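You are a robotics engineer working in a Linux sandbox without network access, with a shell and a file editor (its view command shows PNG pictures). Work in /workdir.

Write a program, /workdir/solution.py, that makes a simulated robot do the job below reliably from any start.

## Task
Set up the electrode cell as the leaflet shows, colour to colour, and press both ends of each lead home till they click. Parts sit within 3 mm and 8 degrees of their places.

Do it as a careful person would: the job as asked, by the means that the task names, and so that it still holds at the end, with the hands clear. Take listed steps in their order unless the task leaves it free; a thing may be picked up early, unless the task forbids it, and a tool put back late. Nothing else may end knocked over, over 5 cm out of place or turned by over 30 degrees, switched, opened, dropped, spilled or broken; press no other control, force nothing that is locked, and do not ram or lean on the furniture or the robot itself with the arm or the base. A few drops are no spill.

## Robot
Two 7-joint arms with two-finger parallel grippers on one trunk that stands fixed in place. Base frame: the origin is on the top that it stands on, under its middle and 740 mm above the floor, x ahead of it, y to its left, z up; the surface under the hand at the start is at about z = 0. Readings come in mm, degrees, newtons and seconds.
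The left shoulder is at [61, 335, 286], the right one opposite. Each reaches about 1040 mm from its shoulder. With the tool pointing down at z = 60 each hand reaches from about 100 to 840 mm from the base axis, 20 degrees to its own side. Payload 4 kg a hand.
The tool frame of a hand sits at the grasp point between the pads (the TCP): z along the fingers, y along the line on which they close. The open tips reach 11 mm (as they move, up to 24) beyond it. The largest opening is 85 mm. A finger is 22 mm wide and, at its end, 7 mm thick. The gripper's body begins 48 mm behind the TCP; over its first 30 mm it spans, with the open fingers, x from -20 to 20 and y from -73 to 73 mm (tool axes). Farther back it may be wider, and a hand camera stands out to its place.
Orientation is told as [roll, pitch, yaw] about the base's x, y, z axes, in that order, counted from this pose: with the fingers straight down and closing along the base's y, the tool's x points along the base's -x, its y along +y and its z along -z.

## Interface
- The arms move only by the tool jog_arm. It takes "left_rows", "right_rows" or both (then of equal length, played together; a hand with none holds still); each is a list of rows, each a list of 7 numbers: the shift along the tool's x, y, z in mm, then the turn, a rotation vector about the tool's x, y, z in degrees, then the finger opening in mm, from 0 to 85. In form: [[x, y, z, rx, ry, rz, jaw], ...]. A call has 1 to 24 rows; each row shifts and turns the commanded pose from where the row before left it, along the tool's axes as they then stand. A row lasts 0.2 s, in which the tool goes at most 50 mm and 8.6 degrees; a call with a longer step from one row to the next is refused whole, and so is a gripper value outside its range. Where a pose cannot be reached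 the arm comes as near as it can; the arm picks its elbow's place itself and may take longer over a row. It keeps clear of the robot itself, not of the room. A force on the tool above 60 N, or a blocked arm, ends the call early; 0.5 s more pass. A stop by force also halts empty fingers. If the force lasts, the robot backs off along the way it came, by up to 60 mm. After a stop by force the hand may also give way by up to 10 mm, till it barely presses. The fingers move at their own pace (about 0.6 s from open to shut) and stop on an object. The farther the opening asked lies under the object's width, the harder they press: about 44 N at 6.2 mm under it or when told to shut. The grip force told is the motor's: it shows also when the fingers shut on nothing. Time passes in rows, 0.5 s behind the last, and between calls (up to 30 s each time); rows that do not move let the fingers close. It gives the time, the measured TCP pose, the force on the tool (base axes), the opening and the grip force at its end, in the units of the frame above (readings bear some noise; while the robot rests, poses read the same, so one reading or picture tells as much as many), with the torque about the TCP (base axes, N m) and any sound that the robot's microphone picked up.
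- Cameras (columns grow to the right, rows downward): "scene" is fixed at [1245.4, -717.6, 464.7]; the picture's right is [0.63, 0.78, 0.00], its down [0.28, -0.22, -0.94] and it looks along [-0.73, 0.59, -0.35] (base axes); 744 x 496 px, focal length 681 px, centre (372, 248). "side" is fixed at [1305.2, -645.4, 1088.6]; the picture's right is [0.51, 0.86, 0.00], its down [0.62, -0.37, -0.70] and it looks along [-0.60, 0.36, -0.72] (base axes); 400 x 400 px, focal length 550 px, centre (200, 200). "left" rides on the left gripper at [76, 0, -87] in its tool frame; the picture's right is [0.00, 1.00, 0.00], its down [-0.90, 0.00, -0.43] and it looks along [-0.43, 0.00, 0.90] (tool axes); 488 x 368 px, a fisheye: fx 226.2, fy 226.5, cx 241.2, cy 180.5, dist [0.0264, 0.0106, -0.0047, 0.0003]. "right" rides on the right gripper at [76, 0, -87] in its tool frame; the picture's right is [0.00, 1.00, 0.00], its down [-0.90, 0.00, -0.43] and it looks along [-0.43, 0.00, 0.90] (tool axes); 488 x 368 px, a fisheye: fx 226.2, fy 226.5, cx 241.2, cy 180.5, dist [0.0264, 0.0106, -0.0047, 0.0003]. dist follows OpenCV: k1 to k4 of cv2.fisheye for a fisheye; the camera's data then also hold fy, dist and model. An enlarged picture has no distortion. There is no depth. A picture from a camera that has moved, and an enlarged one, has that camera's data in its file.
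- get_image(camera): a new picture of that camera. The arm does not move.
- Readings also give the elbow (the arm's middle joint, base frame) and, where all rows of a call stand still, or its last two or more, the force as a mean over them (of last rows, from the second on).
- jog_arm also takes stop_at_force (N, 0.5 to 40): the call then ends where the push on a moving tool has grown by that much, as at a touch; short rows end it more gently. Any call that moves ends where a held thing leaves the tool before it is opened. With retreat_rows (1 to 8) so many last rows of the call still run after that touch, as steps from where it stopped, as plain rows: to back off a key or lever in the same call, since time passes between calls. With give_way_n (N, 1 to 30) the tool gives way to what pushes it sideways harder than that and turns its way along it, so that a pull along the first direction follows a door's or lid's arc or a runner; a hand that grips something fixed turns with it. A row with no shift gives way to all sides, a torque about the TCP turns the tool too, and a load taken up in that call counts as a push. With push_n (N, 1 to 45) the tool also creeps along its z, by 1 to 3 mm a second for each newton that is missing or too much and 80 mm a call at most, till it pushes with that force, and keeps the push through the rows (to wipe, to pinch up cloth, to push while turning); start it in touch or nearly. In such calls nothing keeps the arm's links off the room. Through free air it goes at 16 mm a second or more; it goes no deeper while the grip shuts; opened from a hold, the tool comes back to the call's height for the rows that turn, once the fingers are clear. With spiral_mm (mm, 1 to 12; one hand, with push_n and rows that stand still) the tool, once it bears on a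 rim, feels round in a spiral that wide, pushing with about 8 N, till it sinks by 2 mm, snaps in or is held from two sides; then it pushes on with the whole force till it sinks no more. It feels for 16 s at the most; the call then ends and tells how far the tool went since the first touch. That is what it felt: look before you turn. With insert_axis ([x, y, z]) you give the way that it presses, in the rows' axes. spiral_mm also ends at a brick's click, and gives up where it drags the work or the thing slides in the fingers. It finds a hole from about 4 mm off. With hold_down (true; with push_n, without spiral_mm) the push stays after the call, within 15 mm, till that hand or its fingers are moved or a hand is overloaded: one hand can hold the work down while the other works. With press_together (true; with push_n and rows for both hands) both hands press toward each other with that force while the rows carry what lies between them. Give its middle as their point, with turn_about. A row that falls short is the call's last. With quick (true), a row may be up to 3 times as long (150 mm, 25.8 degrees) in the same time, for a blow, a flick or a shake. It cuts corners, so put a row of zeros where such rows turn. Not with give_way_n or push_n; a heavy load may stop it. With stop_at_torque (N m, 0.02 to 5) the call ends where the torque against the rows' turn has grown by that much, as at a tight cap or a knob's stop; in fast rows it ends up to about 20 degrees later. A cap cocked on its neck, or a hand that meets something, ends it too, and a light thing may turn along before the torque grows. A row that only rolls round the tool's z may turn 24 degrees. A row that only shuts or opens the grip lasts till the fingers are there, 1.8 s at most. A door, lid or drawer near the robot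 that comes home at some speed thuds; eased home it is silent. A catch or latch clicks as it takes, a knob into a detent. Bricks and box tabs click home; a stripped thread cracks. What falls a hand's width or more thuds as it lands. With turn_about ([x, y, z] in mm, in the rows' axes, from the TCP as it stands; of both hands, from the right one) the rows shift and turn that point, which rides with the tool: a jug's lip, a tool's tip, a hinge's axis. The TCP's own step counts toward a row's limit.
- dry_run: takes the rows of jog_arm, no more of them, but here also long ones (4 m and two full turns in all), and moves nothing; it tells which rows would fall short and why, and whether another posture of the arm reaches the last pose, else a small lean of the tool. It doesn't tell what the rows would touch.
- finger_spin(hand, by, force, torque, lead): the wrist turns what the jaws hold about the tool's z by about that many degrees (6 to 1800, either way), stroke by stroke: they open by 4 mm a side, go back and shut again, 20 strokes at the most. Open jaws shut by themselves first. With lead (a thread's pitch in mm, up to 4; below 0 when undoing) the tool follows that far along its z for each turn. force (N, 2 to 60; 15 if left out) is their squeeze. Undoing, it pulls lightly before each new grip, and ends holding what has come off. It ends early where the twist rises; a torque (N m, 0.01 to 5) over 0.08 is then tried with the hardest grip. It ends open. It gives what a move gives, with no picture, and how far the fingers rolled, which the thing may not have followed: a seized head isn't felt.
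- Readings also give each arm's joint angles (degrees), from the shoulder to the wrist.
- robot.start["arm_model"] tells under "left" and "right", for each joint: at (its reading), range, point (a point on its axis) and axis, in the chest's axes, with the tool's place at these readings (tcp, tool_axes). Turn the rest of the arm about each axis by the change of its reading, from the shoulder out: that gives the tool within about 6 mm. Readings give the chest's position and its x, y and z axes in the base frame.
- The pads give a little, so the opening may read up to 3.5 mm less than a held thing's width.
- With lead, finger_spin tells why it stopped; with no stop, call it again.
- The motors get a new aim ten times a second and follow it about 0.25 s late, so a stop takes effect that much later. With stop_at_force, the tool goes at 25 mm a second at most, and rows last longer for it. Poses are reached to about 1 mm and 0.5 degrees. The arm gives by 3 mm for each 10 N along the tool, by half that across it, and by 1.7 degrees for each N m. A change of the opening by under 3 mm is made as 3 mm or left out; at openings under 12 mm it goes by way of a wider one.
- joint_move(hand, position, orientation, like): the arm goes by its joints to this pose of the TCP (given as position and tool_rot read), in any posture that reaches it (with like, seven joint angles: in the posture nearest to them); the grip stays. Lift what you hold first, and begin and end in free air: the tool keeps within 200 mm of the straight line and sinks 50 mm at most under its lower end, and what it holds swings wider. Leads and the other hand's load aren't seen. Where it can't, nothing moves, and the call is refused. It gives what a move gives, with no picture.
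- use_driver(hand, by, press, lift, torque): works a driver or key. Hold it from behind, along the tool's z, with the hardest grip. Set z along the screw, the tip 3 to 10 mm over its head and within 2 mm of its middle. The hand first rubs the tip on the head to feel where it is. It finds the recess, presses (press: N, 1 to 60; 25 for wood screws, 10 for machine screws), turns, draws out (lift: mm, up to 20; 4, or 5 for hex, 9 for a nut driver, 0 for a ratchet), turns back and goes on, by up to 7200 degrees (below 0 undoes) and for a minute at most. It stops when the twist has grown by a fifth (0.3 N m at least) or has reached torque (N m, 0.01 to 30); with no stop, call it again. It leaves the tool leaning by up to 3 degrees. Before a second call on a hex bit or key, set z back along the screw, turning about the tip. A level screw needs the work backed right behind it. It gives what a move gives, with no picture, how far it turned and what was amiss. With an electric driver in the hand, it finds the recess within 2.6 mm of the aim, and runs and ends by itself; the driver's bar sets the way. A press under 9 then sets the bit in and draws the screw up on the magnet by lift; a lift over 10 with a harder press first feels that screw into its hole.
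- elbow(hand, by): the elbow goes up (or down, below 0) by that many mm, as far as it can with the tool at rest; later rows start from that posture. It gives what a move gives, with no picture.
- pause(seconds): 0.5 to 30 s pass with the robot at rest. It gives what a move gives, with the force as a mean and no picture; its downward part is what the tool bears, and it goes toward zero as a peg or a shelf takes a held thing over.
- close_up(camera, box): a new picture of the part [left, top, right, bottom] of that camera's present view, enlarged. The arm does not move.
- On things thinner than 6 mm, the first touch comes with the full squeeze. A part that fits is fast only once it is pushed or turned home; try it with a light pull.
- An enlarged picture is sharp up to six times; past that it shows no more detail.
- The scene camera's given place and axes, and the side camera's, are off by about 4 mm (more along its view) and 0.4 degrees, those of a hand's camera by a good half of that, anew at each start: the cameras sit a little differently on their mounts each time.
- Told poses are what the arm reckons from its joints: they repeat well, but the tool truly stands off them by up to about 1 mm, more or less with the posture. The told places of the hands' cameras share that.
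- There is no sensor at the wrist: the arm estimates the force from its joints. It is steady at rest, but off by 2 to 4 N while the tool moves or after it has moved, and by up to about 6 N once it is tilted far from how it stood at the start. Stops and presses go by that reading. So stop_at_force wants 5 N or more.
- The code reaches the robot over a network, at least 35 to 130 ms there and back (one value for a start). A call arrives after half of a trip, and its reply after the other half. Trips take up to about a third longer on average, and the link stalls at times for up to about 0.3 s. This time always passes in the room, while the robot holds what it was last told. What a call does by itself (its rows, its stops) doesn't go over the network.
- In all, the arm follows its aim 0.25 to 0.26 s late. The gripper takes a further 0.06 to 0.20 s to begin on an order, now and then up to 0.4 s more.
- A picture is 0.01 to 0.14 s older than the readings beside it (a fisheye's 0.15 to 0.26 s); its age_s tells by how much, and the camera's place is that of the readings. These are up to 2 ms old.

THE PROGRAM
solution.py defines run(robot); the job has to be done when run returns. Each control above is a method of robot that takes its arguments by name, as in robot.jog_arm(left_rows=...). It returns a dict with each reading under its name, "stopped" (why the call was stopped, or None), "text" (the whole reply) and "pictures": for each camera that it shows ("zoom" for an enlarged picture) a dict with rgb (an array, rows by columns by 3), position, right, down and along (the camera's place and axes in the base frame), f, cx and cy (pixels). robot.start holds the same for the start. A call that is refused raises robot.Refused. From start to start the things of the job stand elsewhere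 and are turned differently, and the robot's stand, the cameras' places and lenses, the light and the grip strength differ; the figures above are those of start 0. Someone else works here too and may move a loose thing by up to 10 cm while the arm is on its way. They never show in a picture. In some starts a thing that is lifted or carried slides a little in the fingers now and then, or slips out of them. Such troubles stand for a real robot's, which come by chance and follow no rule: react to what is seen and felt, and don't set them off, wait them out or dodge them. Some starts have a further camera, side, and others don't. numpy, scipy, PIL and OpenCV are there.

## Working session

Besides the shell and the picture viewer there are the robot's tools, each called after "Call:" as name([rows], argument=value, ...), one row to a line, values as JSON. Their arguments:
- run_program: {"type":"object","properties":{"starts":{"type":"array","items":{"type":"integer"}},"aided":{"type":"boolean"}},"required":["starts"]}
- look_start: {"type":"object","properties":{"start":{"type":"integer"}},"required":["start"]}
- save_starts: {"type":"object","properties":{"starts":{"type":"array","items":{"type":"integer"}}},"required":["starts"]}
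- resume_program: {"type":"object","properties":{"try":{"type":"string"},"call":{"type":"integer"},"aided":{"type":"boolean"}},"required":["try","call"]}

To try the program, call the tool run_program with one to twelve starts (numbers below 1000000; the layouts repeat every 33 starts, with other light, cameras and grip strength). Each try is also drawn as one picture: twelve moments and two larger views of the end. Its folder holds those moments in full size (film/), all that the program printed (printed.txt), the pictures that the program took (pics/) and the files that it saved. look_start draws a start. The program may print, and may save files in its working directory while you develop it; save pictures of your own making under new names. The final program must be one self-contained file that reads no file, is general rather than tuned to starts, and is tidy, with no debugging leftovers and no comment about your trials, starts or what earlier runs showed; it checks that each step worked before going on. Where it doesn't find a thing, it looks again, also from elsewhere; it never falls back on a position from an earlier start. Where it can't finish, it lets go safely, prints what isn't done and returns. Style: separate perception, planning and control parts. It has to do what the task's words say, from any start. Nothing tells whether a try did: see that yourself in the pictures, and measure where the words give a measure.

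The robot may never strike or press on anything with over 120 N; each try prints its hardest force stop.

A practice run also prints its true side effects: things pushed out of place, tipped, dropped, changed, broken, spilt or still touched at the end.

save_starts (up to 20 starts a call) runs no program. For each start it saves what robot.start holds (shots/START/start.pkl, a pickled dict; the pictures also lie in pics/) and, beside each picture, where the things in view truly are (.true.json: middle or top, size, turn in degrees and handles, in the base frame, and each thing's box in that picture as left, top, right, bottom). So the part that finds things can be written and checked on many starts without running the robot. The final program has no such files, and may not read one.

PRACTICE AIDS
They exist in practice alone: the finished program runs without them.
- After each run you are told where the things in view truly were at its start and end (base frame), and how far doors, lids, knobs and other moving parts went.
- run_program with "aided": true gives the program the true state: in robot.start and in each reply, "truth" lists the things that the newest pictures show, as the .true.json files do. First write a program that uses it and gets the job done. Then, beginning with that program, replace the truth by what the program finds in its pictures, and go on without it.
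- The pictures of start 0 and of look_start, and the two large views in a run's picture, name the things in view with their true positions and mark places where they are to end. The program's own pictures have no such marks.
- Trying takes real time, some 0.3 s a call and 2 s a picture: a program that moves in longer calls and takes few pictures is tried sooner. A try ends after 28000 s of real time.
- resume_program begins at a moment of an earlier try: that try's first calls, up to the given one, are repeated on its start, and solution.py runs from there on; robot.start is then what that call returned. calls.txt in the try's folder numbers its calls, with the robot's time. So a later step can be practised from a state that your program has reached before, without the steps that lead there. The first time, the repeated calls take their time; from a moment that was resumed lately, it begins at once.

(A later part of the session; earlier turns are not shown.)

```bash
cd /workdir; cat src/a_geometry.py src/b_view.py
```

```text
"""Set up the electrode cell as its leaflet shows.

The glass goes into the ring, the magnet into the glass, the lid on top with its fork round the
rod, the gas tube and the electrodes into the holes of their colours, the connectors onto the
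electrodes and the plugs into their sockets.

The file has five parts: geometry, perception, planning, control and the job itself.
Lengths are in mm, angles in degrees (joint angles in radians), poses are 4 x 4 matrices.
"""
import re
from contextlib import contextmanager, nullcontext, suppress
from typing import NamedTuple

import cv2
import numpy as np
from scipy import ndimage
from scipy.spatial.transform import Rotation

# ======================================================================================
# Geometry
# ======================================================================================

X, Y, Z = np.eye(3)
DOWN = np.diag([-1.0, 1.0, -1.0])       # the tool's axes at roll = pitch = yaw = 0


class Trouble(Exception):
    """A step didn't work out; it may be tried again."""


def norm(v):
    return np.linalg.norm(v, axis=-1)


def dot(a, b):
    return (a * b).sum(-1, keepdims=True)


def unit(v):
    v = np.asarray(v, float)
    return v / np.maximum(norm(v), 1e-9)[..., None]


def angle(a, b):
    return np.degrees(np.arccos(np.clip(dot(unit(a), unit(b))[..., 0], -1, 1)))


def heading(degrees, elevation=0.0):
    a, e = np.broadcast_arrays(np.radians(degrees), np.radians(elevation))
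    return np.stack([np.cos(a) * np.cos(e), np.sin(a) * np.cos(e), np.sin(e)], -1)


def grid(*values):
    """All combinations of the values, as one flat array for each."""
    return [g.ravel() for g in np.meshgrid(*[np.asarray(v, float) for v in values], indexing="ij")]


def turn(axis, degrees):
    """Rotation matrices about a unit axis."""
    k = np.cross(np.eye(3), np.asarray(axis, float)[..., None, :])
    a = np.radians(degrees)[..., None, None]
    return np.eye(3) + np.sin(a) * k + (1 - np.cos(a)) * (k @ k)


def rotvec(R):
    return Rotation.from_matrix(R.reshape(-1, 3, 3)).as_rotvec(degrees=True).reshape(R.shape[:-1])


def frame(z, x):
    """The rotation with this z axis and an x axis as near as can be to the given one."""
    z = unit(z)
    x = unit(x - z * dot(np.asarray(x, float), z))
    return np.stack(np.broadcast_arrays(x, np.cross(z, x), z), -1)


def pose(p=(0, 0, 0), R=np.eye(3)):
    p = np.asarray(p, float)
    T = np.zeros(np.broadcast_shapes(p.shape[:-1], R.shape[:-2]) + (4, 4))
    T[..., :3, :3], T[..., :3, 3], T[..., 3, 3] = R, p, 1
    return T


def spin(axis, degrees):
    return pose(R=turn(axis, degrees))


def origin(T):
    return T[..., :3, 3]


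def axis(T, i):
    return T[..., :3, i]


def shifted(T, by):
    return pose(origin(T) + by, T[..., :3, :3])


def invert(T):
    R = T[..., :3, :3].swapaxes(-1, -2)
    return pose(-(R @ T[..., :3, 3:])[..., 0], R)


def carry(T, points):
    """Points, given in the frames T, in the frame that T is given in."""
    points = np.asarray(points, float)
    if points.ndim == 1:
        return T[..., :3, :3] @ points + origin(T)
    return points @ T[..., :3, :3].swapaxes(-1, -2) + origin(T)[..., None, :]


def gap(A, B):
    """Distance and angle between two poses."""
    D = invert(A) @ B
    return norm(origin(D)), norm(rotvec(D[..., :3, :3]))


def straight(A, B, step=45.0, twist=7.5):
    """Poses on the straight way from A (left out) to B."""
    distance, degrees = gap(A, B)
    count = int(max(1, np.ceil(distance / step), np.ceil(degrees / twist)))
    s = np.arange(1, count + 1) / count
    v = rotvec(A[:3, :3].T @ B[:3, :3])
    return pose(origin(A) + s[:, None] * (origin(B) - origin(A)), A[:3, :3] @ turn(unit(v), s * degrees))


def box(xs, ys, zs):
    low, high = np.array([xs, ys, zs], float).T
    return pose((low + high) / 2), (high - low) / 2, False


def post(a, b, radius):
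    a, b = np.array(a, float), np.array(b, float)
    return pose((a + b) / 2, frame(b - a, [0.3, 0.5, 0.1])), np.array([radius, radius, norm(b - a) / 2]), True


def placed(T, solids):
    return [(T @ P, half, is_round) for P, half, is_round in solids]


class Obstacles:
    """The table top and a list of solids: (pose, half sizes, whether it is a cylinder about z)."""

    def __init__(self, solids, floor=0.0):
        self.solids, self.floor = solids, floor
        self.leash = np.zeros(3), np.inf                  # from where, and how far, a cable lets the hand go

    def distance(self, points, within=130.0):
        flat = points.reshape(-1, 3)
        distance = flat[:, 2] - self.floor
        x, y, z = np.ascontiguousarray(flat.T)
        for T, half, is_round in self.solids:
            (cx, cy, cz), (ex, ey, ez) = origin(T), abs(T[:3, :3]) @ half + within
            near = np.flatnonzero((abs(x - cx) < ex) & (abs(y - cy) < ey) & (abs(z - cz) < ez))
            local = abs((flat[near] - origin(T)) @ T[:3, :3])
            if is_round:
                a = b = np.hypot(local[:, 0], local[:, 1]) - half[0]
            else:
                a, b = local[:, 0] - half[0], local[:, 1] - half[1]
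            c = local[:, 2] - half[2]
            outside = np.maximum(a, 0) ** 2 + np.maximum(c, 0) ** 2 + (0 if is_round else np.maximum(b, 0) ** 2)
            inside = np.minimum(np.maximum(np.maximum(a, b), c), 0)
            distance[near] = np.minimum(distance[near], np.sqrt(outside) + inside)
        return distance.reshape(points.shape[:-1])

    def clearance(self, centres, radii):
        return (self.distance(centres, np.max(radii) + 40) - radii).min(-1)

    def room(self, tools, spheres):
        """How far the hand keeps from everything at these poses."""
        return np.minimum(self.clearance(carry(tools, spheres[0]), spheres[1]), self.leash[1] - norm(origin(tools) - self.leash[0]))

    def in_sight(self, eyes, target, spare=18.0):
        """Whether nothing stands between the eyes and a target, its near surroundings aside."""
        reach = norm(eyes - target)[..., None, None]
        steps = spare + np.linspace(0, 1, 24)[:, None] ** 1.5 * (reach - spare)
        return self.clearance(target + unit(eyes - target)[..., None, :] * steps, 7.0) > 0


def tip_reach(opening):
    """How far the fingertips lie beyond the TCP: they swing on links as they close."""
    return np.sqrt(57.5 ** 2 - (opening / 2 - 5.7) ** 2) - 33.0


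# The hand camera in the tool frame; its axes are the picture's right, its down and the view.
CAMERA = pose([76, 0, -87], frame([-0.431, 0, 0.902], Y))


# ======================================================================================
# Perception
# ======================================================================================

HUES = {"red": 2, "green": 133, "blue": -139, "yellow": 50}
# What the inside of an outline is like against its outside: a view's layer, and a gain.
LOOKS = {"light": (0, 4.0), "dark": (0, -4.0), "pale": (0, 12.0), "dim": (0, -12.0),
         **{colour: (i + 1, 3.0) for i, colour in enumerate(HUES)}}


def optics(picture):
    """Focal lengths, centre and fisheye distortion of the camera that took a picture."""
    return (np.array([picture["f"], picture.get("fy", picture["f"])]), np.array([picture["cx"], picture["cy"]]),
            picture["dist"] if picture.get("model") == "fisheye" else None)


def camera_pose(picture):
    return pose(picture["position"], frame(picture["along"], picture["right"]))


def project(v, focal, centre, dist):
    """Pixel places of points in a camera's frame."""
    if dist is None:
        return centre + focal * v[..., :2] / np.maximum(v[..., 2:], 1e-3)
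    r = np.maximum(np.hypot(v[..., :1], v[..., 1:2]), 1e-9)
    t = np.arctan2(r, v[..., 2:])
    return centre + focal * v[..., :2] / r * t * np.polyval([*dist[::-1], 1], t * t)


def colour_cast(rgb):
    """The colour of grey, which most of the room is."""
    pixels = rgb[::3, ::3].reshape(-1, 3).astype(np.float32)
    pixels = pixels[(pixels.min(1) > 30) & (pixels.max(1) < 245)]
    return np.median(pixels / pixels.mean(1, keepdims=True), 0)


class View:
    """A picture with its camera, split into layers: brightness, and how much of each colour."""

    def __init__(self, picture, correction, cast):
        self.camera = correction @ camera_pose(picture)
        self.eye = origin(self.camera)
        self.focal, self.centre, self.dist = optics(picture)
        self.size = np.array(picture["rgb"].shape[1::-1])
        self.screen = Obstacles([], -np.inf)              # what is known to hide things from it
        r, g, b = cv2.split(cv2.GaussianBlur(picture["rgb"].astype(np.float32) / np.float32(cast), (0, 0), 0.7))
        bright = np.maximum(np.maximum(r, g), b) + 10
        u, v = (r - (g + b) / 2) / bright, (g - b) * 0.866 / bright
        layers = [(r + g + b) / 3]
        for hue in HUES.values():
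            c, s, _ = np.float32(heading(hue))
            layers.append(np.clip((u * c + v * s - 1.3 * abs(v * c - u * s) - 0.08) / 0.3, 0, 1))
        self.layers = np.array(layers)

    def project(self, points):
        return project((points - self.eye) @ self.camera[:3, :3], self.focal, self.centre, self.dist) - 0.5

    def shows(self, points, margin=2):
        pixels = self.project(points)
        return ((pixels > margin) & (pixels < self.size - 1 - margin)).all(-1)

    def sample(self, layer, points):
        pixels = self.project(points)
        places = np.broadcast_arrays(layer, pixels[..., 1], pixels[..., 0])
        return ndimage.map_coordinates(self.layers, places, order=1, mode="nearest")


# ---- Models: lists of convex parts, each given by its corners and its looks ----

def disc(centre, radius, normal=Z):
    R = frame(normal, [0.3, 0.5, 0.1])
    return centre + radius * heading(np.arange(0, 360, 10 if radius > 10 else 20)) @ R.T


def rod(a, b, radius, end_radius=None):
    a, b = np.array(a, float), np.array(b, float)
    return np.r_[disc(a, radius, b - a), disc(b, end_radius or radius, b - a)]


def block(xs, ys, zs):
    return np.stack(grid(xs, ys, zs), -1)


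def outline(model, eye, count):
    """About so many points on a model's outlines: places, outward directions and looks."""
    R = frame(model[0][0].mean(0) - eye, [0.3, 0.5, 0.1])
    loops = []
    for corners, _ in model:
        v = (corners - eye) @ R
        flat = v[:, :2] / v[:, 2:]
        order = cv2.convexHull(np.float32(flat * 1000), returnPoints=False).ravel()
        order = np.r_[order, order[0]]
        loops.append((corners[order], flat[order], np.r_[0, np.cumsum(norm(np.diff(flat[order], axis=0)))]))
    step = sum(length[-1] for _, _, length in loops) / count
    places, tangents, parts = [], [], []
    for i, (corners, _, length) in enumerate(loops):
        s = np.arange(step / 2, length[-1], step)
        k = np.searchsorted(length, s) - 1
        side = corners[k + 1] - corners[k]
        places.append(corners[k] + side * ((s - length[k]) / (length[k + 1] - length[k]))[:, None])
        tangents.append(side)
        parts.append(np.full(len(s), i))
    places, tangents, parts = map(np.concatenate, (places, tangents, parts))
    looks = np.array([LOOKS[name] for _, name in model])[parts]
    v = (places - eye) @ R
    keep = np.ones(len(places), bool)
    for i, (_, flat, _) in enumerate(loops):              # parts that look alike merge
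        alike = np.flatnonzero((looks == LOOKS[model[i][1]]).all(1) & (parts != i))
        side, off = unit(np.diff(flat, axis=0)), (v[alike, :2] / v[alike, 2:])[:, None] - flat[:-1]
        keep[alike] &= (side[:, 0] * off[..., 1] - side[:, 1] * off[..., 0] < -0.002).any(1)
    return places[keep], unit(np.cross(tangents, places - eye))[keep], looks[keep]


def find_edges(view, places, outward, looks, reach):
    """How far outward of each place its edge lies in the picture, and how clear it is (0 to 1)."""
    pixel = norm(places - view.eye) / view.focal[0]
    step = np.maximum(reach / 6, 0.9 * pixel)
    s = np.arange(-8, 9) * step[:, None]
    values = view.sample(looks[:, :1], places[:, None] + s[..., None] * outward[:, None])
    inner, outer = values[:, :-2], values[:, 2:]
    drop = (inner - outer) * looks[:, 1:]
    contrast = np.tanh(drop / np.where(looks[:, :1] == 0, (inner + outer) / 2 + 15, 1))[:, 1:-1]
    before, at, after = drop[:, :-2], drop[:, 1:-1], drop[:, 2:]
    contrast = np.where((at >= before) & (at > after), np.maximum(contrast, 0), 0)
    best = (np.arange(len(places)), (contrast * np.exp(-(np.arange(-6, 7) / 6) ** 2)).argmax(1))
    fine = (after - before)[best] / np.maximum(2 * (2 * at - before - after)[best], 1e-6)
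    return s[:, 2:-2][best] + np.clip(fine, -0.5, 0.5) * step, contrast[best], pixel


def fit(model, views, guess, spread, reaches, axes=np.eye(3), count=160):
    """Move a model from a guess onto its edges in the views. Gives the pose and the share of the
    outline that the views bear out.

    The spread tells how far off the guess may be, along and about the axes. The edges are sought
    within each of the reaches in turn.
    """
    spread = np.array(spread) * np.r_[1, 1, 1, np.radians([1, 1, 1])]
    T, moved, share = guess, np.zeros(6), 0.0
    for reach in reaches:
        rows = []
        for view in views:
            places, outward, looks = outline(model, carry(invert(T), view.eye), count)
            places, outward = carry(T, places), outward @ T[:3, :3].T
            seen = view.shows(places)
            places, outward = places[seen], outward[seen]
            rows.append(np.column_stack([outward @ axes, np.cross(places - origin(T), outward) @ axes,
                                         *find_edges(view, places, outward, looks[seen], reach)]))
        rows = np.concatenate(rows)
        J, (off, clear, pixel) = rows[:, :6] * spread, rows[:, 6:].T
        width, change = np.maximum(reach / 3, pixel), np.zeros(6)
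        for _ in range(4):
            weight = clear / (1 + ((off - J @ change) / width) ** 2) ** 2 / (3 * width) ** 2
            change = np.linalg.solve(J.T * weight @ J + np.eye(6), J.T * weight @ off - moved)
        moved += change
        shift, twist = (change * spread).reshape(2, 3) @ axes.T
        T = pose(origin(T) + shift, turn(unit(twist), np.degrees(norm(twist))) @ T[:3, :3])
        share = (clear * np.exp(-((off - J @ change) / (1.5 * width)) ** 2)).sum() / max(len(rows), 0.6 * count)
    return T, share


def best_fit(model, views, guesses, spread, reach, axes=np.eye(3)):
    """The best fit from several guesses, whose outlines may be up to the reach off."""
    pixel = min(norm(origin(guesses[0]) - view.eye) / view.focal[0] for view in views)
    reaches = np.geomspace(reach, max(2 * pixel, 1.2), 8)
    if len(guesses) > 3:
        shares = [fit(model, views, T, spread, reaches[:3], axes, 80)[1] for T in guesses]
        guesses = [guesses[i] for i in np.argsort(shares)[::-1][:max(3, len(guesses) // 6)]]
    return max((fit(model, views, T, spread, reaches, axes) for T in guesses), key=lambda found: found[1])


def calibrate(series, height):
    """From where a hand's camera is told to be to where it is, in the tool frame.

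    Each series holds tool poses that differ only in their roll, and where one mark of known height
    was seen from each. Through a camera that is put right, the mark stays in its place.
    """
    count = 6 + 3 * len(series)
    rows = [np.c_[np.diag([0.4] * 3 + [230.0] * 3), np.zeros((6, count - 5))]]
    for i, sightings in enumerate(series):
        mark = np.eye(count)[6 + 3 * i:9 + 3 * i]
        rows.append(1.4 * np.r_[mark[2], height])
        for tool, seen in sightings:
            R, ray = tool[:3, :3], seen - origin(tool @ CAMERA)
            change = np.c_[R, np.cross(R.T, ray).T, np.zeros((3, count - 6))]
            rows.append((7 * np.eye(3) - 6 * np.outer(unit(ray), unit(ray))) @ np.c_[change - mark, -seen])
    rows = np.vstack(rows)
    shift, twist = np.linalg.lstsq(rows[:, :-1], rows[:, -1], rcond=None)[0][:6].reshape(2, 3)
    return pose(origin(CAMERA) + shift, turn(unit(twist), np.degrees(norm(twist)))) @ pose(-origin(CAMERA))


def spots(view, look, height, radius, inner, area):
    """Places at this height that look like a disc or a ring, as (strength, place)."""
    cell = max(1.5, (radius - inner) / 6)
    xs, ys = (np.arange(low, high, cell) for low, high in area)
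    places = np.stack(np.broadcast_arrays(xs[:, None], ys, height), -1)
    layer, gain = LOOKS[look]
    x, y = np.moveaxis(np.float32(view.project(places)), -1, 0)
    values = cv2.remap(view.layers[layer], x, y, cv2.INTER_LINEAR, borderMode=cv2.BORDER_REPLICATE)
    count = int((1.4 * radius + 6) / cell)
    r = np.hypot(*np.ogrid[-count:count + 1, -count:count + 1]) * cell
    inside = (r < radius) & (r >= inner)
    if layer > 0:
        kernel = np.exp(-(r / radius) ** 2)
        kernel /= kernel.sum()
    else:
        around = ~inside & (r < count * cell) & (r > inner / 1.4)
        kernel = inside / inside.sum() - around / around.sum()
        values = np.log(values + 15) * np.float32(np.sign(gain))
        if inner:
            values = np.tanh(abs(gain) * ndimage.white_tophat(values, int(2.5 * (radius - inner) / cell)))
    strength = cv2.filter2D(values, -1, np.float32(kernel))
    strength *= (x > 0) & (y > 0) & (x < view.size[0]) & (y < view.size[1])
    peaks = (strength == ndimage.maximum_filter(strength, 2 * int((radius + 8) / cell) + 1)) & (strength > 0.1)
    return list(zip(strength[peaks], places[peaks]))


def colour_depth(view, colour):
    """How many pixels each one lies inside a colour; below zero outside it. A cable across it doesn't count."""
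    mask = np.uint8(view.layers[LOOKS[colour][0]] > 0.4)
    crossed = cv2.dilate(np.uint8(np.delete(view.layers, [0, LOOKS[colour][0]], 0).max(0) > 0.4), np.ones((5, 5), np.uint8))
    mask |= crossed & cv2.morphologyEx(mask, cv2.MORPH_CLOSE, cv2.getStructuringElement(cv2.MORPH_ELLIPSE, (21, 21)))
    return cv2.distanceTransform(mask, cv2.DIST_L2, 5) - cv2.distanceTransform(1 - mask, cv2.DIST_L2, 5)


def depth_at(views, depths, places):
    """How far places lie inside a colour in each of the views."""
    return np.array([ndimage.map_coordinates(depth.T, np.moveaxis(view.project(places), -1, 0), order=1)
                     * norm(places - view.eye) / view.focal[0] for view, depth in zip(views, depths)])


def hidden(views, places):
    """Whether places are out of each view, or behind what screens it."""
    return np.array([~view.shows(places) | (view.screen.distance(np.linspace(places, view.eye, 30)[1:], 5).min(0) < 1)
                     for view in views])


def coloured_places(colour, views):
    """Places along the middle of whatever has this colour, cables included: rows of x, y, z and radius.
    Every view has to show the colour at such a place, unless it is hidden from it."""
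    depths, places, radii = [colour_depth(view, colour) for view in views], [], []
    for view, depth in zip(views, depths):
        row, column = np.argwhere((depth > 1) & (depth > ndimage.maximum_filter(depth, 3) - 0.6))[::2].T
        rays = np.c_[(np.c_[column, row] + 0.5 - view.centre) / view.focal, np.ones(len(row))] @ view.camera[:3, :3].T
        lines = view.eye + rays[:, None] * ((np.arange(1, 165, 1.5) - view.eye[2]) / rays[:, 2:])[..., None]
        sizes = np.maximum(depth_at(views, depths, lines), 0)
        best = np.sqrt(np.minimum(sizes, depth[row, column, None] / 1.5)).sum(0).argmax(1)
        places.append(lines[np.arange(len(best)), best])
        radii.append(sizes[:, np.arange(len(best)), best])
    places, radii = np.concatenate(places), np.concatenate(radii, 1)
    shown = radii > 0.3
    rows = np.c_[places, np.where(shown, radii, np.inf).min(0)][(shown | hidden(views, places)).all(0) & (shown.sum(0) > 1)]
    rows = rows[np.argsort(-rows[:, 3])]
    rows = rows[np.unique(rows[:, :3] // 3, axis=0, return_index=True)[1]]
    return rows[(norm(rows[:, None, :3] - rows[:, :3]) < 8).sum(1) > 2]


class Cord(NamedTuple):
    """A stretch of cable from an end on."""
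    places: np.ndarray
    directions: np.ndarray
    lengths: np.ndarray                 # from that end
    errors: np.ndarray                  # about how far each place may be off


def trace_cable(colour, views, solid, starts, directions, step=4.0):
    """Follow a cable from the likeliest of the starts, on the smooth line that the views bear out best."""
    depths = [colour_depth(view, colour) for view in views]
    bends = np.r_[[Z], heading(*grid(np.arange(0, 360, 45), [83, 73, 58]))]
    paths, costs = starts[:, None], np.zeros(len(starts))
    for _ in range(40):
        ways = bends @ frame(directions, [0.3, 0.5, 0.1]).swapaxes(1, 2)
        places = paths[:, -1:] + step * ways
        misfit = np.clip(1.3 - depth_at(views, depths, places), 0, np.where(hidden(views, paths[:, -1]), 0.8, 3)[..., None])
        costs = (costs[:, None] + misfit.sum(0) + (angle(bends, Z) / 17) ** 2 / 2 + places[..., 2] / 400
                 + np.maximum(1.5 - solid.distance(places, 5), 0)).ravel()
        order = np.argsort(costs)[:2000]
        states = np.c_[places.reshape(-1, 3)[order] / 1.2, ways.reshape(-1, 3)[order] * 4]
        order = order[np.sort(np.unique(np.round(states), axis=0, return_index=True)[1])[:250]]
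        paths = np.concatenate([paths[order // len(bends)], places.reshape(-1, 1, 3)[order]], 1)
        directions, costs = ways.reshape(-1, 3)[order], costs[order]
    path = paths[0]
    directions = unit(np.gradient(ndimage.uniform_filter1d(path, 3, axis=0, mode="nearest"), axis=0))
    across = unit(np.cross(directions, [path - view.eye for view in views]))
    across *= (depth_at(views, depths, path) > 0)[..., None]
    known = np.linalg.eigvalsh(np.einsum("vpi,vpj->pij", across, across))[:, 1]
    return Cord(path, directions, step * np.arange(len(path)), 0.7 / np.sqrt(np.maximum(known, 1e-6)))
```

```bash
cd /workdir; cat src/c_things.py
```

```text
# ---- The things of the job. Each has a frame whose z points up as it stands, or back as it goes in ----

LEADS = ("blue", "green", "red")
CONNECTORS, PLUGS = ([f"{colour} {end}" for colour in LEADS] for end in ("connector", "plug"))
HOLES = {"yellow": (-13.4, 13.4), "blue": (13.4, 13.4), "red": (13.4, -13.4), "green": (-13.4, -13.4)}
SOCKETS = {"green": 28.0, "red": 70.0, "blue": 112.0}
RACK = {"red": -60.0, "yellow": -20.0, "green": 20.0, "blue": 60.0}
RING = np.array([-75.0, 0, 35])         # the middle of the ring's floor on the potentiostat
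TAILS = {"connector": [17.0, 0, 6], "plug": [0.0, 0, 23]}           # where the cable leaves each end of a lead
CABLE = 400.0                           # how far apart those ends may be taken
TABLE = ((-60.0, 1100.0), (-420.0, 420.0))

# Where each part belongs, in the order of the leaflet: on which thing, and how in that thing's frame.
SEATS = {
    "glass": ("potentiostat", pose(RING)),
    "magnet": ("glass", pose([0, 0, 4])),
    "lid": ("potentiostat", pose(RING + 52 * Z)),
    **{f"{colour} electrode": ("lid", pose([x, y, 36])) for colour, (x, y) in HOLES.items()},
    **{f"{colour} connector": (f"{colour} electrode", pose([0, 0, 24.5])) for colour in LEADS},
    **{f"{colour} plug": ("potentiostat", pose([SOCKETS[colour], -74.3, 48], turn(X, 90))) for colour in LEADS},
}


class Rest(NamedTuple):
    """One way in which a thing may rest, and the round mark by which it is spotted then."""
    attitude: np.ndarray                # its pose, with the mark straight above the origin
    height: float                       # of the mark
    look: str
    radius: float
    inner: float = 0.0                  # of a mark that is a ring
    turns: int = 1                      # how many headings to try
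    reach: float = 6.0
    spread: tuple = (4, 4, 1, 0.3, 0.3, 15)


class Kind(NamedTuple):
    model: list
    solids: list                        # its body first
    rests: list
    size: float                         # radius of a ball that holds it
    enough: float = 0.42                # the share of its outline that shows it beyond doubt


def lying(colour, radius):
    return Rest(pose(radius * Z, turn(Y, 90)), radius, colour, 8, turns=8, spread=(5, 5, 2, 8, 8, 25))


def electrode(colour):
    radius, look, top = (2.6, "light", 26) if colour == "yellow" else (1.7, "yellow", 24)
    return Kind([(rod(-14 * Z, 14 * Z, 5.9), colour), (rod(14 * Z, top * Z, radius), look)],
                [post(-14 * Z, 14 * Z, 6), post(-58 * Z, -14 * Z, 3), post(14 * Z, top * Z, radius)],
                [Rest(pose(68 * Z), 72, colour, 7, spread=(4, 4, 1.5, 1, 1, 0.01)), lying(colour, 6)], 30)


def holder(colours):
    """The holder with these electrodes in it."""
    heads = [(rod([RACK[c], 0, 54], [RACK[c], 0, 82], 5.9), c) for c in colours]
    return Kind([(block([-82, 82], [-20.5, 20.5], [54]), "light"), *heads],
                [box([-83, 83], [-22, 22], [0, 55]), box([-89, 89], [-36, 36], [0, 10])],
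                [Rest(pose(-RACK[c] * X), 72, c, 7, 0, 30, 10, (5, 5, 1, 0.1, 0.1, 8)) for c in colours[:2]], 100, 0.3)


def connector(colour):
    return Kind([(rod(-10.5 * Z, 10.5 * Z, 7.5), colour)],
                [post(-10.5 * Z, 10.5 * Z, 7.5), post([7, 0, 6], [17, 0, 6], 2.7)],
                [lying(colour, 7.5), Rest(pose(10.5 * Z), 12, colour, 8, spread=(4, 4, 2, 5, 5, 0.01))], 20)


def plug(colour):
    return Kind([(rod(-14 * Z, 14 * Z, 6), colour), (rod(14 * Z, 23 * Z, 3.6, 2.3), colour),
                 (rod(-27.5 * Z, -14 * Z, 1.7), "light")],
                [post(-14 * Z, 14 * Z, 6), post(-28 * Z, -14 * Z, 1.8), post(14 * Z, 24 * Z, 3)], [lying(colour, 6)], 30)


KINDS = {
    "potentiostat": Kind(
        [(rod(RING, RING + 11 * Z, 34.3), "dark"), (disc(RING + 11 * Z, 28.5), "pale"),
         (block([-139.4, 30], [-59.7, 59.7], [35]), "light"), (block([0, 139.4], [-59.7, 59.7], [83.5]), "light")],
        [box([-140, 140], [-60, 60], [0, 35]), box([0, 140], [-60.5, 60], [0, 84]), post(RING, RING + 11 * Z, 34.5),
         post([-75, 45, 35], [-75, 45, 111], 4)],
        [Rest(pose([75, 0, 0]), 46, "dark", 34.3, 28.5, 24, 20, (6, 6, 0.3, 0.05, 0.05, 10))], 160),
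    "leaflet": Kind(
        [(np.array([[x, y, z] for x in (-210, 210) for y, z in ((-96, 2), (56, 263))], float), "light")],
        [(pose([0, -20, 132], turn(X, -30.2)), np.array([214, 8, 156]), False), box([-214, 214], [-50, 100], [0, 70]),
         box([-214, 214], [10, 100], [0, 180])],
        [], 260),
    "holder": holder(list(HOLES)),
    "glass": Kind(
        [(disc(60 * Z, 28), "pale"), (disc(60 * Z, 25), "dim")], [post(0 * Z, 60 * Z, 28)],
        [Rest(pose(), 60, "pale", 28.3, 24.7, reach=4, spread=(4, 4, 1, 0.3, 0.3, 0.01))], 45),
    "magnet": Kind(
        [(rod(0 * Z, 11 * Z, 9.5), "light")], [post(0 * Z, 11 * Z, 9.5)],
        [Rest(pose(), 8, "light", 10, spread=(4, 4, 1, 0.3, 0.3, 0.01))], 15, 0.55),
    "lid": Kind(
        [(rod(8 * Z, 22 * Z, 30), "light"), *((block([4.7 * s, 9.4 * s], [28, 52.7], [14, 22]), "light") for s in (-1, 1)),
         *((disc([x, y, 22], 9), colour) for colour, (x, y) in HOLES.items())],
        [post(0 * Z, 22 * Z, 30), box([-10, 10], [25, 53], [13, 22])],
        [Rest(pose(), 20, "light", 30, turns=12, reach=8)], 55),
    **{f"{colour} electrode": electrode(colour) for colour in HOLES},
    **{f"{colour} connector": connector(colour) for colour in LEADS},
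    **{f"{colour} plug": plug(colour) for colour in LEADS},
}
RINGS = {colour: (disc([x, -60.5, 48], 11.2, Y), colour) for colour, x in SOCKETS.items()}
FRONT = [*RINGS.values(), KINDS["potentiostat"].model[-1]]
GLASS_FLOOR = [(disc(4 * Z, 25), "dim")]
MAGNET_IN_GLASS = [(rod(0 * Z, 11 * Z, 9.5), "pale")]


def find_tail(body, colour, views):
    """Turn a connector's body so that its tail is where the views show one. Also tells how much
    better that is than a tail at the other end."""
    flip, roll = grid([0, 180], np.arange(0, 360, 6))
    poses = body @ spin(X, flip) @ spin(Z, roll)
    along, around = grid(np.arange(8.0, 15), np.arange(0, 360, 45))
    tail = carry(poses, 6 * Z + along[:, None] * X + heading(around)[:, [2, 0, 1]] * (3.3 - along[:, None] / 10))
    score = 0
    for view in views:
        free = np.ones(view.size[::-1], np.uint8)
        cv2.fillConvexPoly(free, cv2.convexHull(np.int32(view.project(carry(body, rod(-11 * Z, 11 * Z, 8))))), 0)
        x, y = np.moveaxis(np.clip(view.project(tail), 0, view.size - 1).astype(int), -1, 0)
        score = score + (free[y, x] * (2 * view.sample(LOOKS[colour][0], tail) - 1)).mean(1) / len(views)
    best = score.argmax()
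    return poses[best], score[best] - max(score[flip != flip[best]].max(), 0)


def find_leaflet(views, open_side):
    """The leaflet is too large for one view: try it everywhere along the wall, against all of them."""
    x, y, yaw = grid(np.arange(150, 960, 24), np.arange(60, 380, 20), np.arange(-42, 43, 7))
    guesses = pose(np.c_[x, -open_side * y, 0 * x], turn(Z, yaw + 90 + 90 * open_side))
    model = KINDS["leaflet"].model
    places, outward, _ = outline(model, np.array([0, -500, 420]), 32)
    score = 0
    for view in views:
        inside, outside = (carry(guesses, places + side * outward) for side in (-18, 18))
        step = np.log((view.sample(0, inside) + 15) / (view.sample(0, outside) + 15))
        score = score + (np.tanh(2 * step) * view.shows(inside) * view.shows(outside)).sum(1)
    return best_fit(model, views, guesses[np.argsort(score)[-3:]], (15, 15, 1, 0.1, 0.1, 5), 25)


def sort_of(name):
    return name.split()[-1]


def colour_of(name):
    return name.split()[0]


def ends_of(colour):
    return [f"{colour} plug", f"{colour} connector"]


def middle(name, T):
    return carry(T, KINDS[name].model[0][0].mean(0))


def around(place, reach):
    return [(place[i] - reach, place[i] + reach) for i in (0, 1)]


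class Scene:
    """Where the things are believed to be."""

    def __init__(self, open_side):
        self.open_side, self.kinds, self.poses = open_side, dict(KINDS), {}
        self.seated, self.racked = set(), list(HOLES)
        self.hints = {}                 # where to look first for things whose pose isn't known
        self.doubtful = set()           # ends of leads that are too covered to tell how they lie
        self.cables = {}                # by colour, places on the leads round the end that was inspected last
        self.other_arm = []
        self.misses = []                # tool poses from which taking a part went wrong
        self.fixed = [post([60, y, 0], [60, y, 335], 52) for y in (-330, 330)]          # the robot's own columns
        self.fixed += [post(0 * Z, 150 * Z, 75), post(0 * Z, 1000 * Z, 30), box([-430, -230], [-999, 999], [0, 1500]),
                       box([-999, 2000], sorted([-420 * open_side, -620 * open_side]), [0, 1500])]      # and the walls

    def solids(self, names):
        return [solid for name in names if name in self.poses for solid in placed(self.poses[name], KINDS[name].solids)]

    def obstacles(self, without=(), floor=0.0):
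        unknown = [] if "leaflet" in self.poses else [box([150, 1150], [-600, 600], [0, 270])]
        things = self.solids(name for name in self.poses
                             if name not in without and (name in self.seated or sort_of(name) not in TAILS))
        return Obstacles(self.fixed + self.other_arm + unknown + things, floor)

    def tethered(self, name, hang=0.0, without=()):
        """The obstacles for a hand that holds a part, or holds its cable so far from it."""
        world = self.obstacles(without)
        for other in self.seated.intersection(ends_of(colour_of(name))) if sort_of(name) in TAILS else []:
            world.leash = origin(self.poses[other]), CABLE - hang
        return world

    def cruise(self):
        """The height above which no cable hangs."""
        return 175.0 if any(sort_of(name) == "connector" for name in self.seated) else 0.0

    def ground(self, name):
        """The height of what a thing stands on."""
        line = self.poses[name][:3, 3] * [1, 1, 0] + np.arange(0.5, self.poses[name][2, 3] + 2)[:, None] * Z
        return float((Obstacles(self.solids(["potentiostat", "holder"])).distance(line) < 0).sum())

    def note(self, name, T):
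        """Put a thing down as being at this pose; what it carries goes along."""
        for part in self.seated:
            if SEATS[part][0] == name:
                self.note(part, T @ invert(self.poses[name]) @ self.poses[part])
        self.poses[name] = T
        if name == "holder":
            self.poses.update({f"{colour} electrode": T @ pose([RACK[colour], 0, 68]) for colour in self.racked})

    def lose(self, name, place):
        if name not in ("potentiostat", "holder"):        # those stay in the way till they are found
            self.poses.pop(name, None)
        self.hints[name] = place * [1, 1, 0]

    def unrack(self, name):
        self.racked = [colour for colour in self.racked if f"{colour} electrode" != name]
        self.kinds["holder"] = holder(self.racked)

    def seat(self, name):
        host, seat = SEATS[name]
        return self.poses[host] @ seat

    def strands(self, name):
        """Places that may get in the way as this part is taken: on its own lead, and on the others."""
        if sort_of(name) not in TAILS:
            return np.zeros((2, 0, 4))
        own = self.cables[colour_of(name)]
        own = own[Obstacles(self.solids([name]), -np.inf).distance(own[:, :3]) > 7]
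        others = [self.cables[colour] for colour in LEADS if colour != colour_of(name)]
        return own[own[:, 3] <= 3.6], np.concatenate([own[own[:, 3] > 3.6], *others])

    def cord(self, name, views):
        """How the cable runs from an end of a lead."""
        tails = self.poses[name][None]
        if sort_of(name) == "connector" and name in self.doubtful:
            flip, roll = grid([0, 180], np.arange(0, 360, 15))
            tails = tails @ spin(X, flip) @ spin(Z, roll)
        return trace_cable(colour_of(name), views, Obstacles(self.solids(["potentiostat", name])),
                           carry(tails, TAILS[sort_of(name)]), axis(tails, 2 if sort_of(name) == "plug" else 0))

    def find_ends(self, colour, views):
        """Note the loose ends of a lead that are among the places on it; gives their names."""
        loose, found = [name for name in ends_of(colour) if name not in self.seated], {}
        seats = Obstacles([solid for name in (*ends_of(colour), f"{colour} electrode")
                           for solid in placed(self.seat(name), KINDS[name].solids)], -np.inf)
        thick = self.cables[colour]
        thick = thick[(thick[:, 3] > 3.6) & (seats.distance(thick[:, :3]) > 6)]
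        attitudes = frame(np.r_[heading(*grid(np.arange(0, 360, 45), [0, -40, 40])), [Z, -Z]], [0.3, 0.5, 0.1])
        for _ in range(3):
            if len(thick):
                near = norm(thick[:, :3] - thick[thick[:, 3].argmax(), :3]) < 25
                guesses, thick = pose(thick[near, :3].mean(0), attitudes), thick[~near]
                fits = {name: best_fit(KINDS[name].model, views, guesses, (4, 4, 4, 20, 20, 20), 6) for name in loose}
                name = max(loose, key=lambda name: fits[name][1])
                if fits[name][1] > found.get(name, 0.3):
                    self.poses[name], found[name] = fits[name]
        for name, share in found.items():
            margin = np.inf
            if sort_of(name) == "connector":
                self.poses[name], margin = find_tail(self.poses[name], colour, views)
            (self.doubtful.add if margin < 0.08 or share < KINDS[name].enough else self.doubtful.discard)(name)
        return list(found)

    def search(self, name, views, area=TABLE, most=4):
        """Where in the views a thing may be, as (pose, share of its outline seen), best first."""
        kind, found = self.kinds[name], []
        others = [other for other in self.poses if other != name]
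        screens = Obstacles(self.fixed + self.solids(other for other in others if other in self.seated
                                                     or other == "leaflet" or "electrode" in other and name != "holder"))
        supports = Obstacles(self.solids(other for other in others if other in ("potentiostat", "holder")))
        for rest in kind.rests:
            marks = [(*spot, view) for view in views for spot in spots(view, rest.look, rest.height, rest.radius, rest.inner, area)]
            tried = 0
            for _, place, view in sorted(marks, key=lambda mark: -mark[0]):
                ray = np.linspace(place, view.eye, 200)
                if tried == most or screens.distance(ray[6:], 5).min() < 2:
                    continue
                inside = np.flatnonzero(supports.distance(ray - rest.height * Z + Z, 5) < 0) if rest.height < 30 else []
                if len(inside) and supports.distance(ray, 5).min() < 0:         # it lies on top of something
                    place = ray[inside[-1]]
                guesses = pose(place - rest.height * Z, turn(Z, np.arange(rest.turns) * 360 / rest.turns)) @ rest.attitude
                found.append(best_fit(kind.model, [view], guesses, rest.spread, rest.reach))
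                tried += 1
        found.sort(key=lambda one: -one[1])
        return [(T, share) for i, (T, share) in enumerate(found)
                if all(norm(origin(T) - origin(better)) > 12 for better, _ in found[:i])]
```

```bash
cd /workdir; cat src/d_motion.py
```

```text
# ======================================================================================
# Planning
# ======================================================================================

class Arm:
    """Kinematics of one arm."""

    UPPER, FORE, WRIST = 421.0, 314.0, 310.0
    SWIVELS = np.array([0.0, -22, 22, -45, 45, -70, 70])

    def __init__(self, model, chest):
        self.limits = np.radians(model["range"])
        self.limits[3, 0] = np.radians(12)                # never quite stretched
        self.axes = unit(model["axis"]) @ chest[:3, :3].T
        self.points = carry(chest, model["point"])
        self.tool = chest @ pose(model["tcp"], np.array(model["tool_axes"]).T)
        self.tool, self.points, self.axes = self.forward(-np.radians(model["at"]))
        self.shoulder = np.r_[self.points[0, :2], self.points[1, 2]]
        self.base = frame(Z, np.cross(self.axes[1], Z))
        self.signs = np.sign([a @ self.base[:, 2 - i % 2] for i, a in enumerate(self.axes)])

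    def forward(self, q):
        """Tool pose, and a point and the direction of each joint's axis."""
        turns = turn(self.axes, np.degrees(q))
        joints = pose(self.points - (turns @ self.points[..., None])[..., 0], turns)
        T, points, axes = np.eye(4), [], []
        for i in range(7):
            T = T @ joints[..., i, :, :]
            points.append(carry(T, self.points[i]))
            axes.append(T[..., :3, :3] @ self.axes[i])
        return T @ self.tool, np.stack(points, -2), np.stack(axes, -2)

    def solve(self, T, q, rounds=4):
        """The joint angles nearest to q that reach T, and by how much they miss it."""
        for _ in range(rounds):
            now, points, axes = self.forward(q)
            error = np.r_[(origin(T) - origin(now)) / 300, np.radians(rotvec(T[:3, :3] @ now[:3, :3].T))]
            J = np.c_[np.cross(axes, origin(now) - points) / 300, axes].T
            step = J.T @ np.linalg.solve(J @ J.T + 3e-4 * np.eye(6), error)
            q = q + step * min(1.0, 0.3 / max(abs(step).max(), 1e-9))
        return q, 300 * norm(error)

    def slack(self, q):
        """Degrees from each joint to its nearer end."""
        return np.degrees(np.minimum(q - self.limits[:, 0], self.limits[:, 1] - q))

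    def follow(self, q, path, slack=3.0):
        """The joint angles along a path of poses, or None if the arm can't follow it."""
        slack = np.minimum(slack, self.slack(q) - 0.5)
        track = []
        for T in path:
            q, miss = self.solve(T, q, 3)
            if miss > 3 or (self.slack(q) < slack).any():
                return None
            track.append(q)
        return np.array(track)

    def postures(self, T):
        """Joint angles for each swivel of the elbow and either bend of the wrist; the elbows."""
        reach = (origin(T) - self.WRIST * axis(T, 2) - self.shoulder)[..., None, :] @ self.base
        length = norm(reach)[..., None]
        u = reach / length
        along = np.minimum((length ** 2 + self.UPPER ** 2 - self.FORE ** 2) / (2 * length), self.UPPER - 1e-3)
        up = unit(Z - u * u[..., 2:])
        swivel = np.radians(self.SWIVELS)[:, None]
        out = up * np.cos(swivel) + np.cross(u, up) * np.sin(swivel)
        elbow = u * along + out * np.sqrt(self.UPPER ** 2 - along ** 2)
        upper, fore = unit(elbow), unit(reach - elbow)
        hinge = unit(np.cross(out, u)) * self.signs[3]
        a1 = np.degrees(np.arctan2(upper[..., 1], upper[..., 0]))
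        a2, a4 = angle(upper, Z), angle(upper, fore) * self.signs[3]
        R = turn(Z, a1) @ turn(Y, a2)
        hinge = (hinge[..., None, :] @ R)[..., 0, :]
        a3 = np.degrees(np.arctan2(-hinge[..., 0], hinge[..., 1]))
        R = R @ turn(Z, a3) @ turn(Y, a4)
        back = abs(a3) > 110                              # the same place with the shoulder leaning back
        a1, a2, a3 = a1 + 180 * back, np.where(back, -a2, a2), a3 + 180 * back
        W = R.swapaxes(-1, -2) @ self.base.T @ T[..., None, :3, :3] @ self.tool[:3, :3].T @ self.base
        a5 = np.degrees(np.arctan2(W[..., 1, 2], W[..., 0, 2]))
        a6 = np.degrees(np.arccos(np.clip(W[..., 2, 2], -1, 1)))
        a7 = np.degrees(np.arctan2(W[..., 2, 1], -W[..., 2, 0]))
        q = np.concatenate([np.stack([a1, a2, a3, a4, a5, a6, a7], -1),
                            np.stack([a1, a2, a3, a4, a5 + 180, -a6, a7 + 180], -1)], -2)
        return np.radians((q * self.signs + 180) % 360 - 180), elbow @ self.base.T + self.shoulder

    def raised(self, T, height):
        """A pose lifted to at least this height, and drawn in as far as the arm's length asks."""
        T = shifted(T, Z * max(0.0, height - T[2, 3]))
        reach = origin(T) - self.WRIST * axis(T, 2) - self.shoulder
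        excess = norm(reach[:2]) - np.sqrt(max((self.UPPER + self.FORE - 13) ** 2 - reach[2] ** 2, 0))
        return shifted(T, -unit(reach * [1, 1, 0]) * max(excess, 0))

    def links(self, elbow, wrist):
        """Spheres round the upper arm and the forearm."""
        s = np.linspace(0, 1, 6)[:-1, None]
        elbow, wrist = elbow[..., None, :], wrist[..., None, :]
        parts = np.broadcast_arrays(elbow + 0.7 * s * (self.shoulder - elbow), elbow + (s + 0.1) * (wrist - elbow))
        return np.concatenate(parts, -2), 65.0

    def spheres(self, q):
        T, points, _ = self.forward(q)
        return self.links(points[..., 3, :], origin(T) - self.WRIST * axis(T, 2))

    def best_postures(self, stations, world):
        """For rows of poses, each to be passed in one posture: its joint angles and its cost."""
        q, elbow = self.postures(stations)
        slack = self.slack(q).min(1)
        wrist = origin(stations) - self.WRIST * axis(stations, 2)
        room = np.tile(world.clearance(*self.links(elbow, wrist[..., None, :])).min(1), 2)
        cost = (np.exp(-np.maximum(slack, 0) / 12).sum(-1) * 3 + np.tile(abs(self.SWIVELS), 2) / 45
                + (abs(q[:, 0, :, 4]) / 2.5) ** 4 + np.exp(-np.maximum(room, 0) / 25))
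        cost[(slack.min(-1) < 6) | (room < 0) | (np.ptp(q, axis=1).max(-1) > 1.2)] = np.inf
        best, rows = cost.argmin(1), np.arange(len(q))
        return q[rows, 0, best], cost[rows, best]


FINGERS = box([-14, 14], [-60, 60], [-60, 26])          # where they may be, in the tool frame


def hand_spheres(opening, load=None):
    """Spheres that cover gripper, camera, wrist and what is held: centres (tool frame), radii."""
    face, tip = opening / 2, tip_reach(opening)
    knuckle, corner = (face + 7.5, tip - 44.5), (face + 25.5, tip - 51)
    crank = np.array([55.2, -63.5]) + opening / 85 * np.array([6.9, -23.8])
    rows = []
    for start, end, count, xs, radius in [
            ((face + 3.5, tip - 3.5), (face + 3.5, tip - 34), 6, (-7.5, 0, 7.5), 3.5),
            ((face + 9.5, tip - 10.5), (face + 9.5, tip - 38), 5, (-3, 3), 4.2),
            (knuckle, corner, 3, (-7, 7), 9), (corner, crank, 4, (-6, 6), 11),
            (crank, (30.6, -83.5), 2, (0,), 17), (knuckle, (13.2, -77.5), 3, (-12, 12), 10)]:
        for y, z in np.linspace(start, end, count):
            rows += [(x, side * y, z, radius) for x in xs for side in (-1, 1)]
    rows += [(0, y, -82, 25) for y in (-20, 20)] + [(0, 0, z, 49) for z in (-122, -150)]
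    rows += [(0, 0, z, 58) for z in (-190, -230, -270, -310)]
    rows += [(-41, y, z, 20) for y in (-7, 7) for z in (-99, -113)] + [(79, 0, -102, 27), (52, 0, -115, 22)]
    rows = np.array(rows) if load is None else np.r_[rows, load]
    return rows[:, :3], rows[:, 3]


def swing(A, B, s, long_way):
    """Rotations between those of two poses: the tool's z swings over while it rolls evenly."""
    hinge, degrees = unit(np.cross(axis(A, 2), axis(B, 2))), angle(axis(A, 2), axis(B, 2))
    rest = (turn(hinge, degrees) @ A[:3, :3]).T @ B[:3, :3]
    roll = np.degrees(np.arctan2(rest[1, 0], rest[0, 0]))
    roll -= 360 * np.sign(roll) * long_way
    return turn(hinge, s * degrees) @ A[:3, :3] @ turn(Z, s * roll), degrees + abs(roll)


def plan_route(arm, world, spheres, start, q, stations, posture, cruise):
    """Ways to the first of the stations, from where the arm can go on through the others.

    Each way is a list of legs: (poses, None) for rows, (pose, joint angles) for a joint move.
    """
    goal = stations[0]
    onward = np.concatenate([[goal]] + [straight(a, b) for a, b in zip(stations, stations[1:])])
    need = np.minimum(12.0, world.room(np.array([start, goal]), spheres) - 1)
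    below = max((spheres[1] - spheres[0] @ T[2, :3]).max() for T in (start, goal))
    lowest = max(min(start[2, 3], goal[2, 3]), cruise + below)
    heights = [lowest] + [h for h in (110, 160, 200, 240, 290, 350, 420, 480) if h > lowest + 15]

    def clear(tools, track=None):
        off = origin(tools)[:, None] - origin(np.array([start, goal]))
        wanted = need + 0.15 * norm(off[..., :2]) + np.minimum(0.15 * abs(off[..., 2]), np.maximum(2 - need, 0))
        wanted = np.minimum(12.0, wanted.min(1))
        return ((world.room(tools, spheres) >= wanted).all()
                and (track is None or world.clearance(*arm.spheres(track)).min() > -8))

    def vertical(A, B):
        return straight(A, B, 20) if gap(A, B)[0] > 1e-6 else np.zeros((0, 4, 4))

    for long_way in (False, True):
        tries = 0
        for height in heights:
            A, B = arm.raised(start, height), arm.raised(goal, height)
            count = int(np.ceil(max(1, gap(A, B)[0] / 21, swing(A, B, 1.0, long_way)[1] / 4)))
            s = np.arange(1, count + 1) / count
            across = pose(origin(A) + s[:, None] * (origin(B) - origin(A)), swing(A, B, s, long_way)[0])
            legs = [vertical(start, A), across, vertical(B, goal)]
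            if tries < 2 and clear(np.concatenate(legs)):
                tries += 1
                rows = np.concatenate([leg[::-2][::-1] for leg in legs])
                track = arm.follow(q, np.concatenate([rows, onward]))
                if track is not None and world.clearance(*arm.spheres(track)).min() > -8:
                    yield [(rows, None)]
                    break
    for height in heights:
        A, B = arm.raised(start, height), arm.raised(goal, height)
        up, down = vertical(start, A), vertical(B, goal)
        rise, sink = arm.follow(q, [start, *up]), arm.follow(arm.solve(goal, posture)[0], [goal, *vertical(goal, B)])
        if rise is None or sink is None:
            continue
        track = np.linspace(rise[-1], sink[-1], 49)
        tools = arm.forward(track)[0]
        if clear(np.concatenate([up, tools[1:-1], down]), track):
            chord = np.linspace(origin(A), origin(B), 49)
            wide = norm(origin(tools) - chord).max() > 140 or tools[:, 2, 3].min() < min(A[2, 3], B[2, 3]) - 35
            hops = [(tools[i], track[i]) for i in (16, 32) if wide] + [(B, sink[-1])]
            yield [(up, None), *hops, (down, None)]


def plan_view(arm, world, q, target, distance, steepness=(90, 75, 60), avoid=(), toward=None, spare=18.0):
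    """Hand poses and postures to see a target from, best first, and not along the ways to avoid."""
    bearing, elevation, roll = grid(np.arange(0, 360, 30), steepness, np.arange(0, 360, 30))
    way = heading(bearing, elevation)
    cost = abs(elevation - steepness[0]) / (25 if len(steepness) > 2 else 3)
    keep = world.in_sight(target + way * distance, target, spare) & ((elevation < 90) | (bearing == 0))
    for other in avoid:
        keep &= angle(way, other) > 28
    if toward is not None:
        keep &= angle(way, toward) < 65
        cost += angle(way, toward) / 20
    way, roll, cost = way[keep], roll[keep], cost[keep]
    R = frame(-way, X) @ turn(Z, roll) @ turn(Y, np.interp(distance, [200, 250, 380], [17, 7, 3]))
    tools = pose(target + way * distance - R @ origin(CAMERA), R)
    room = world.room(tools, hand_spheres(85))
    tools, cost = tools[room > 14], cost[room > 14]
    if not len(tools):
        return []
    postures, strain = arm.best_postures(tools[:, None], world)
    cost += strain + abs(postures - q).max(-1) * 1.2
    return [(tools[i], postures[i]) for i in np.argsort(cost)[:4] if np.isfinite(cost[i])]
```

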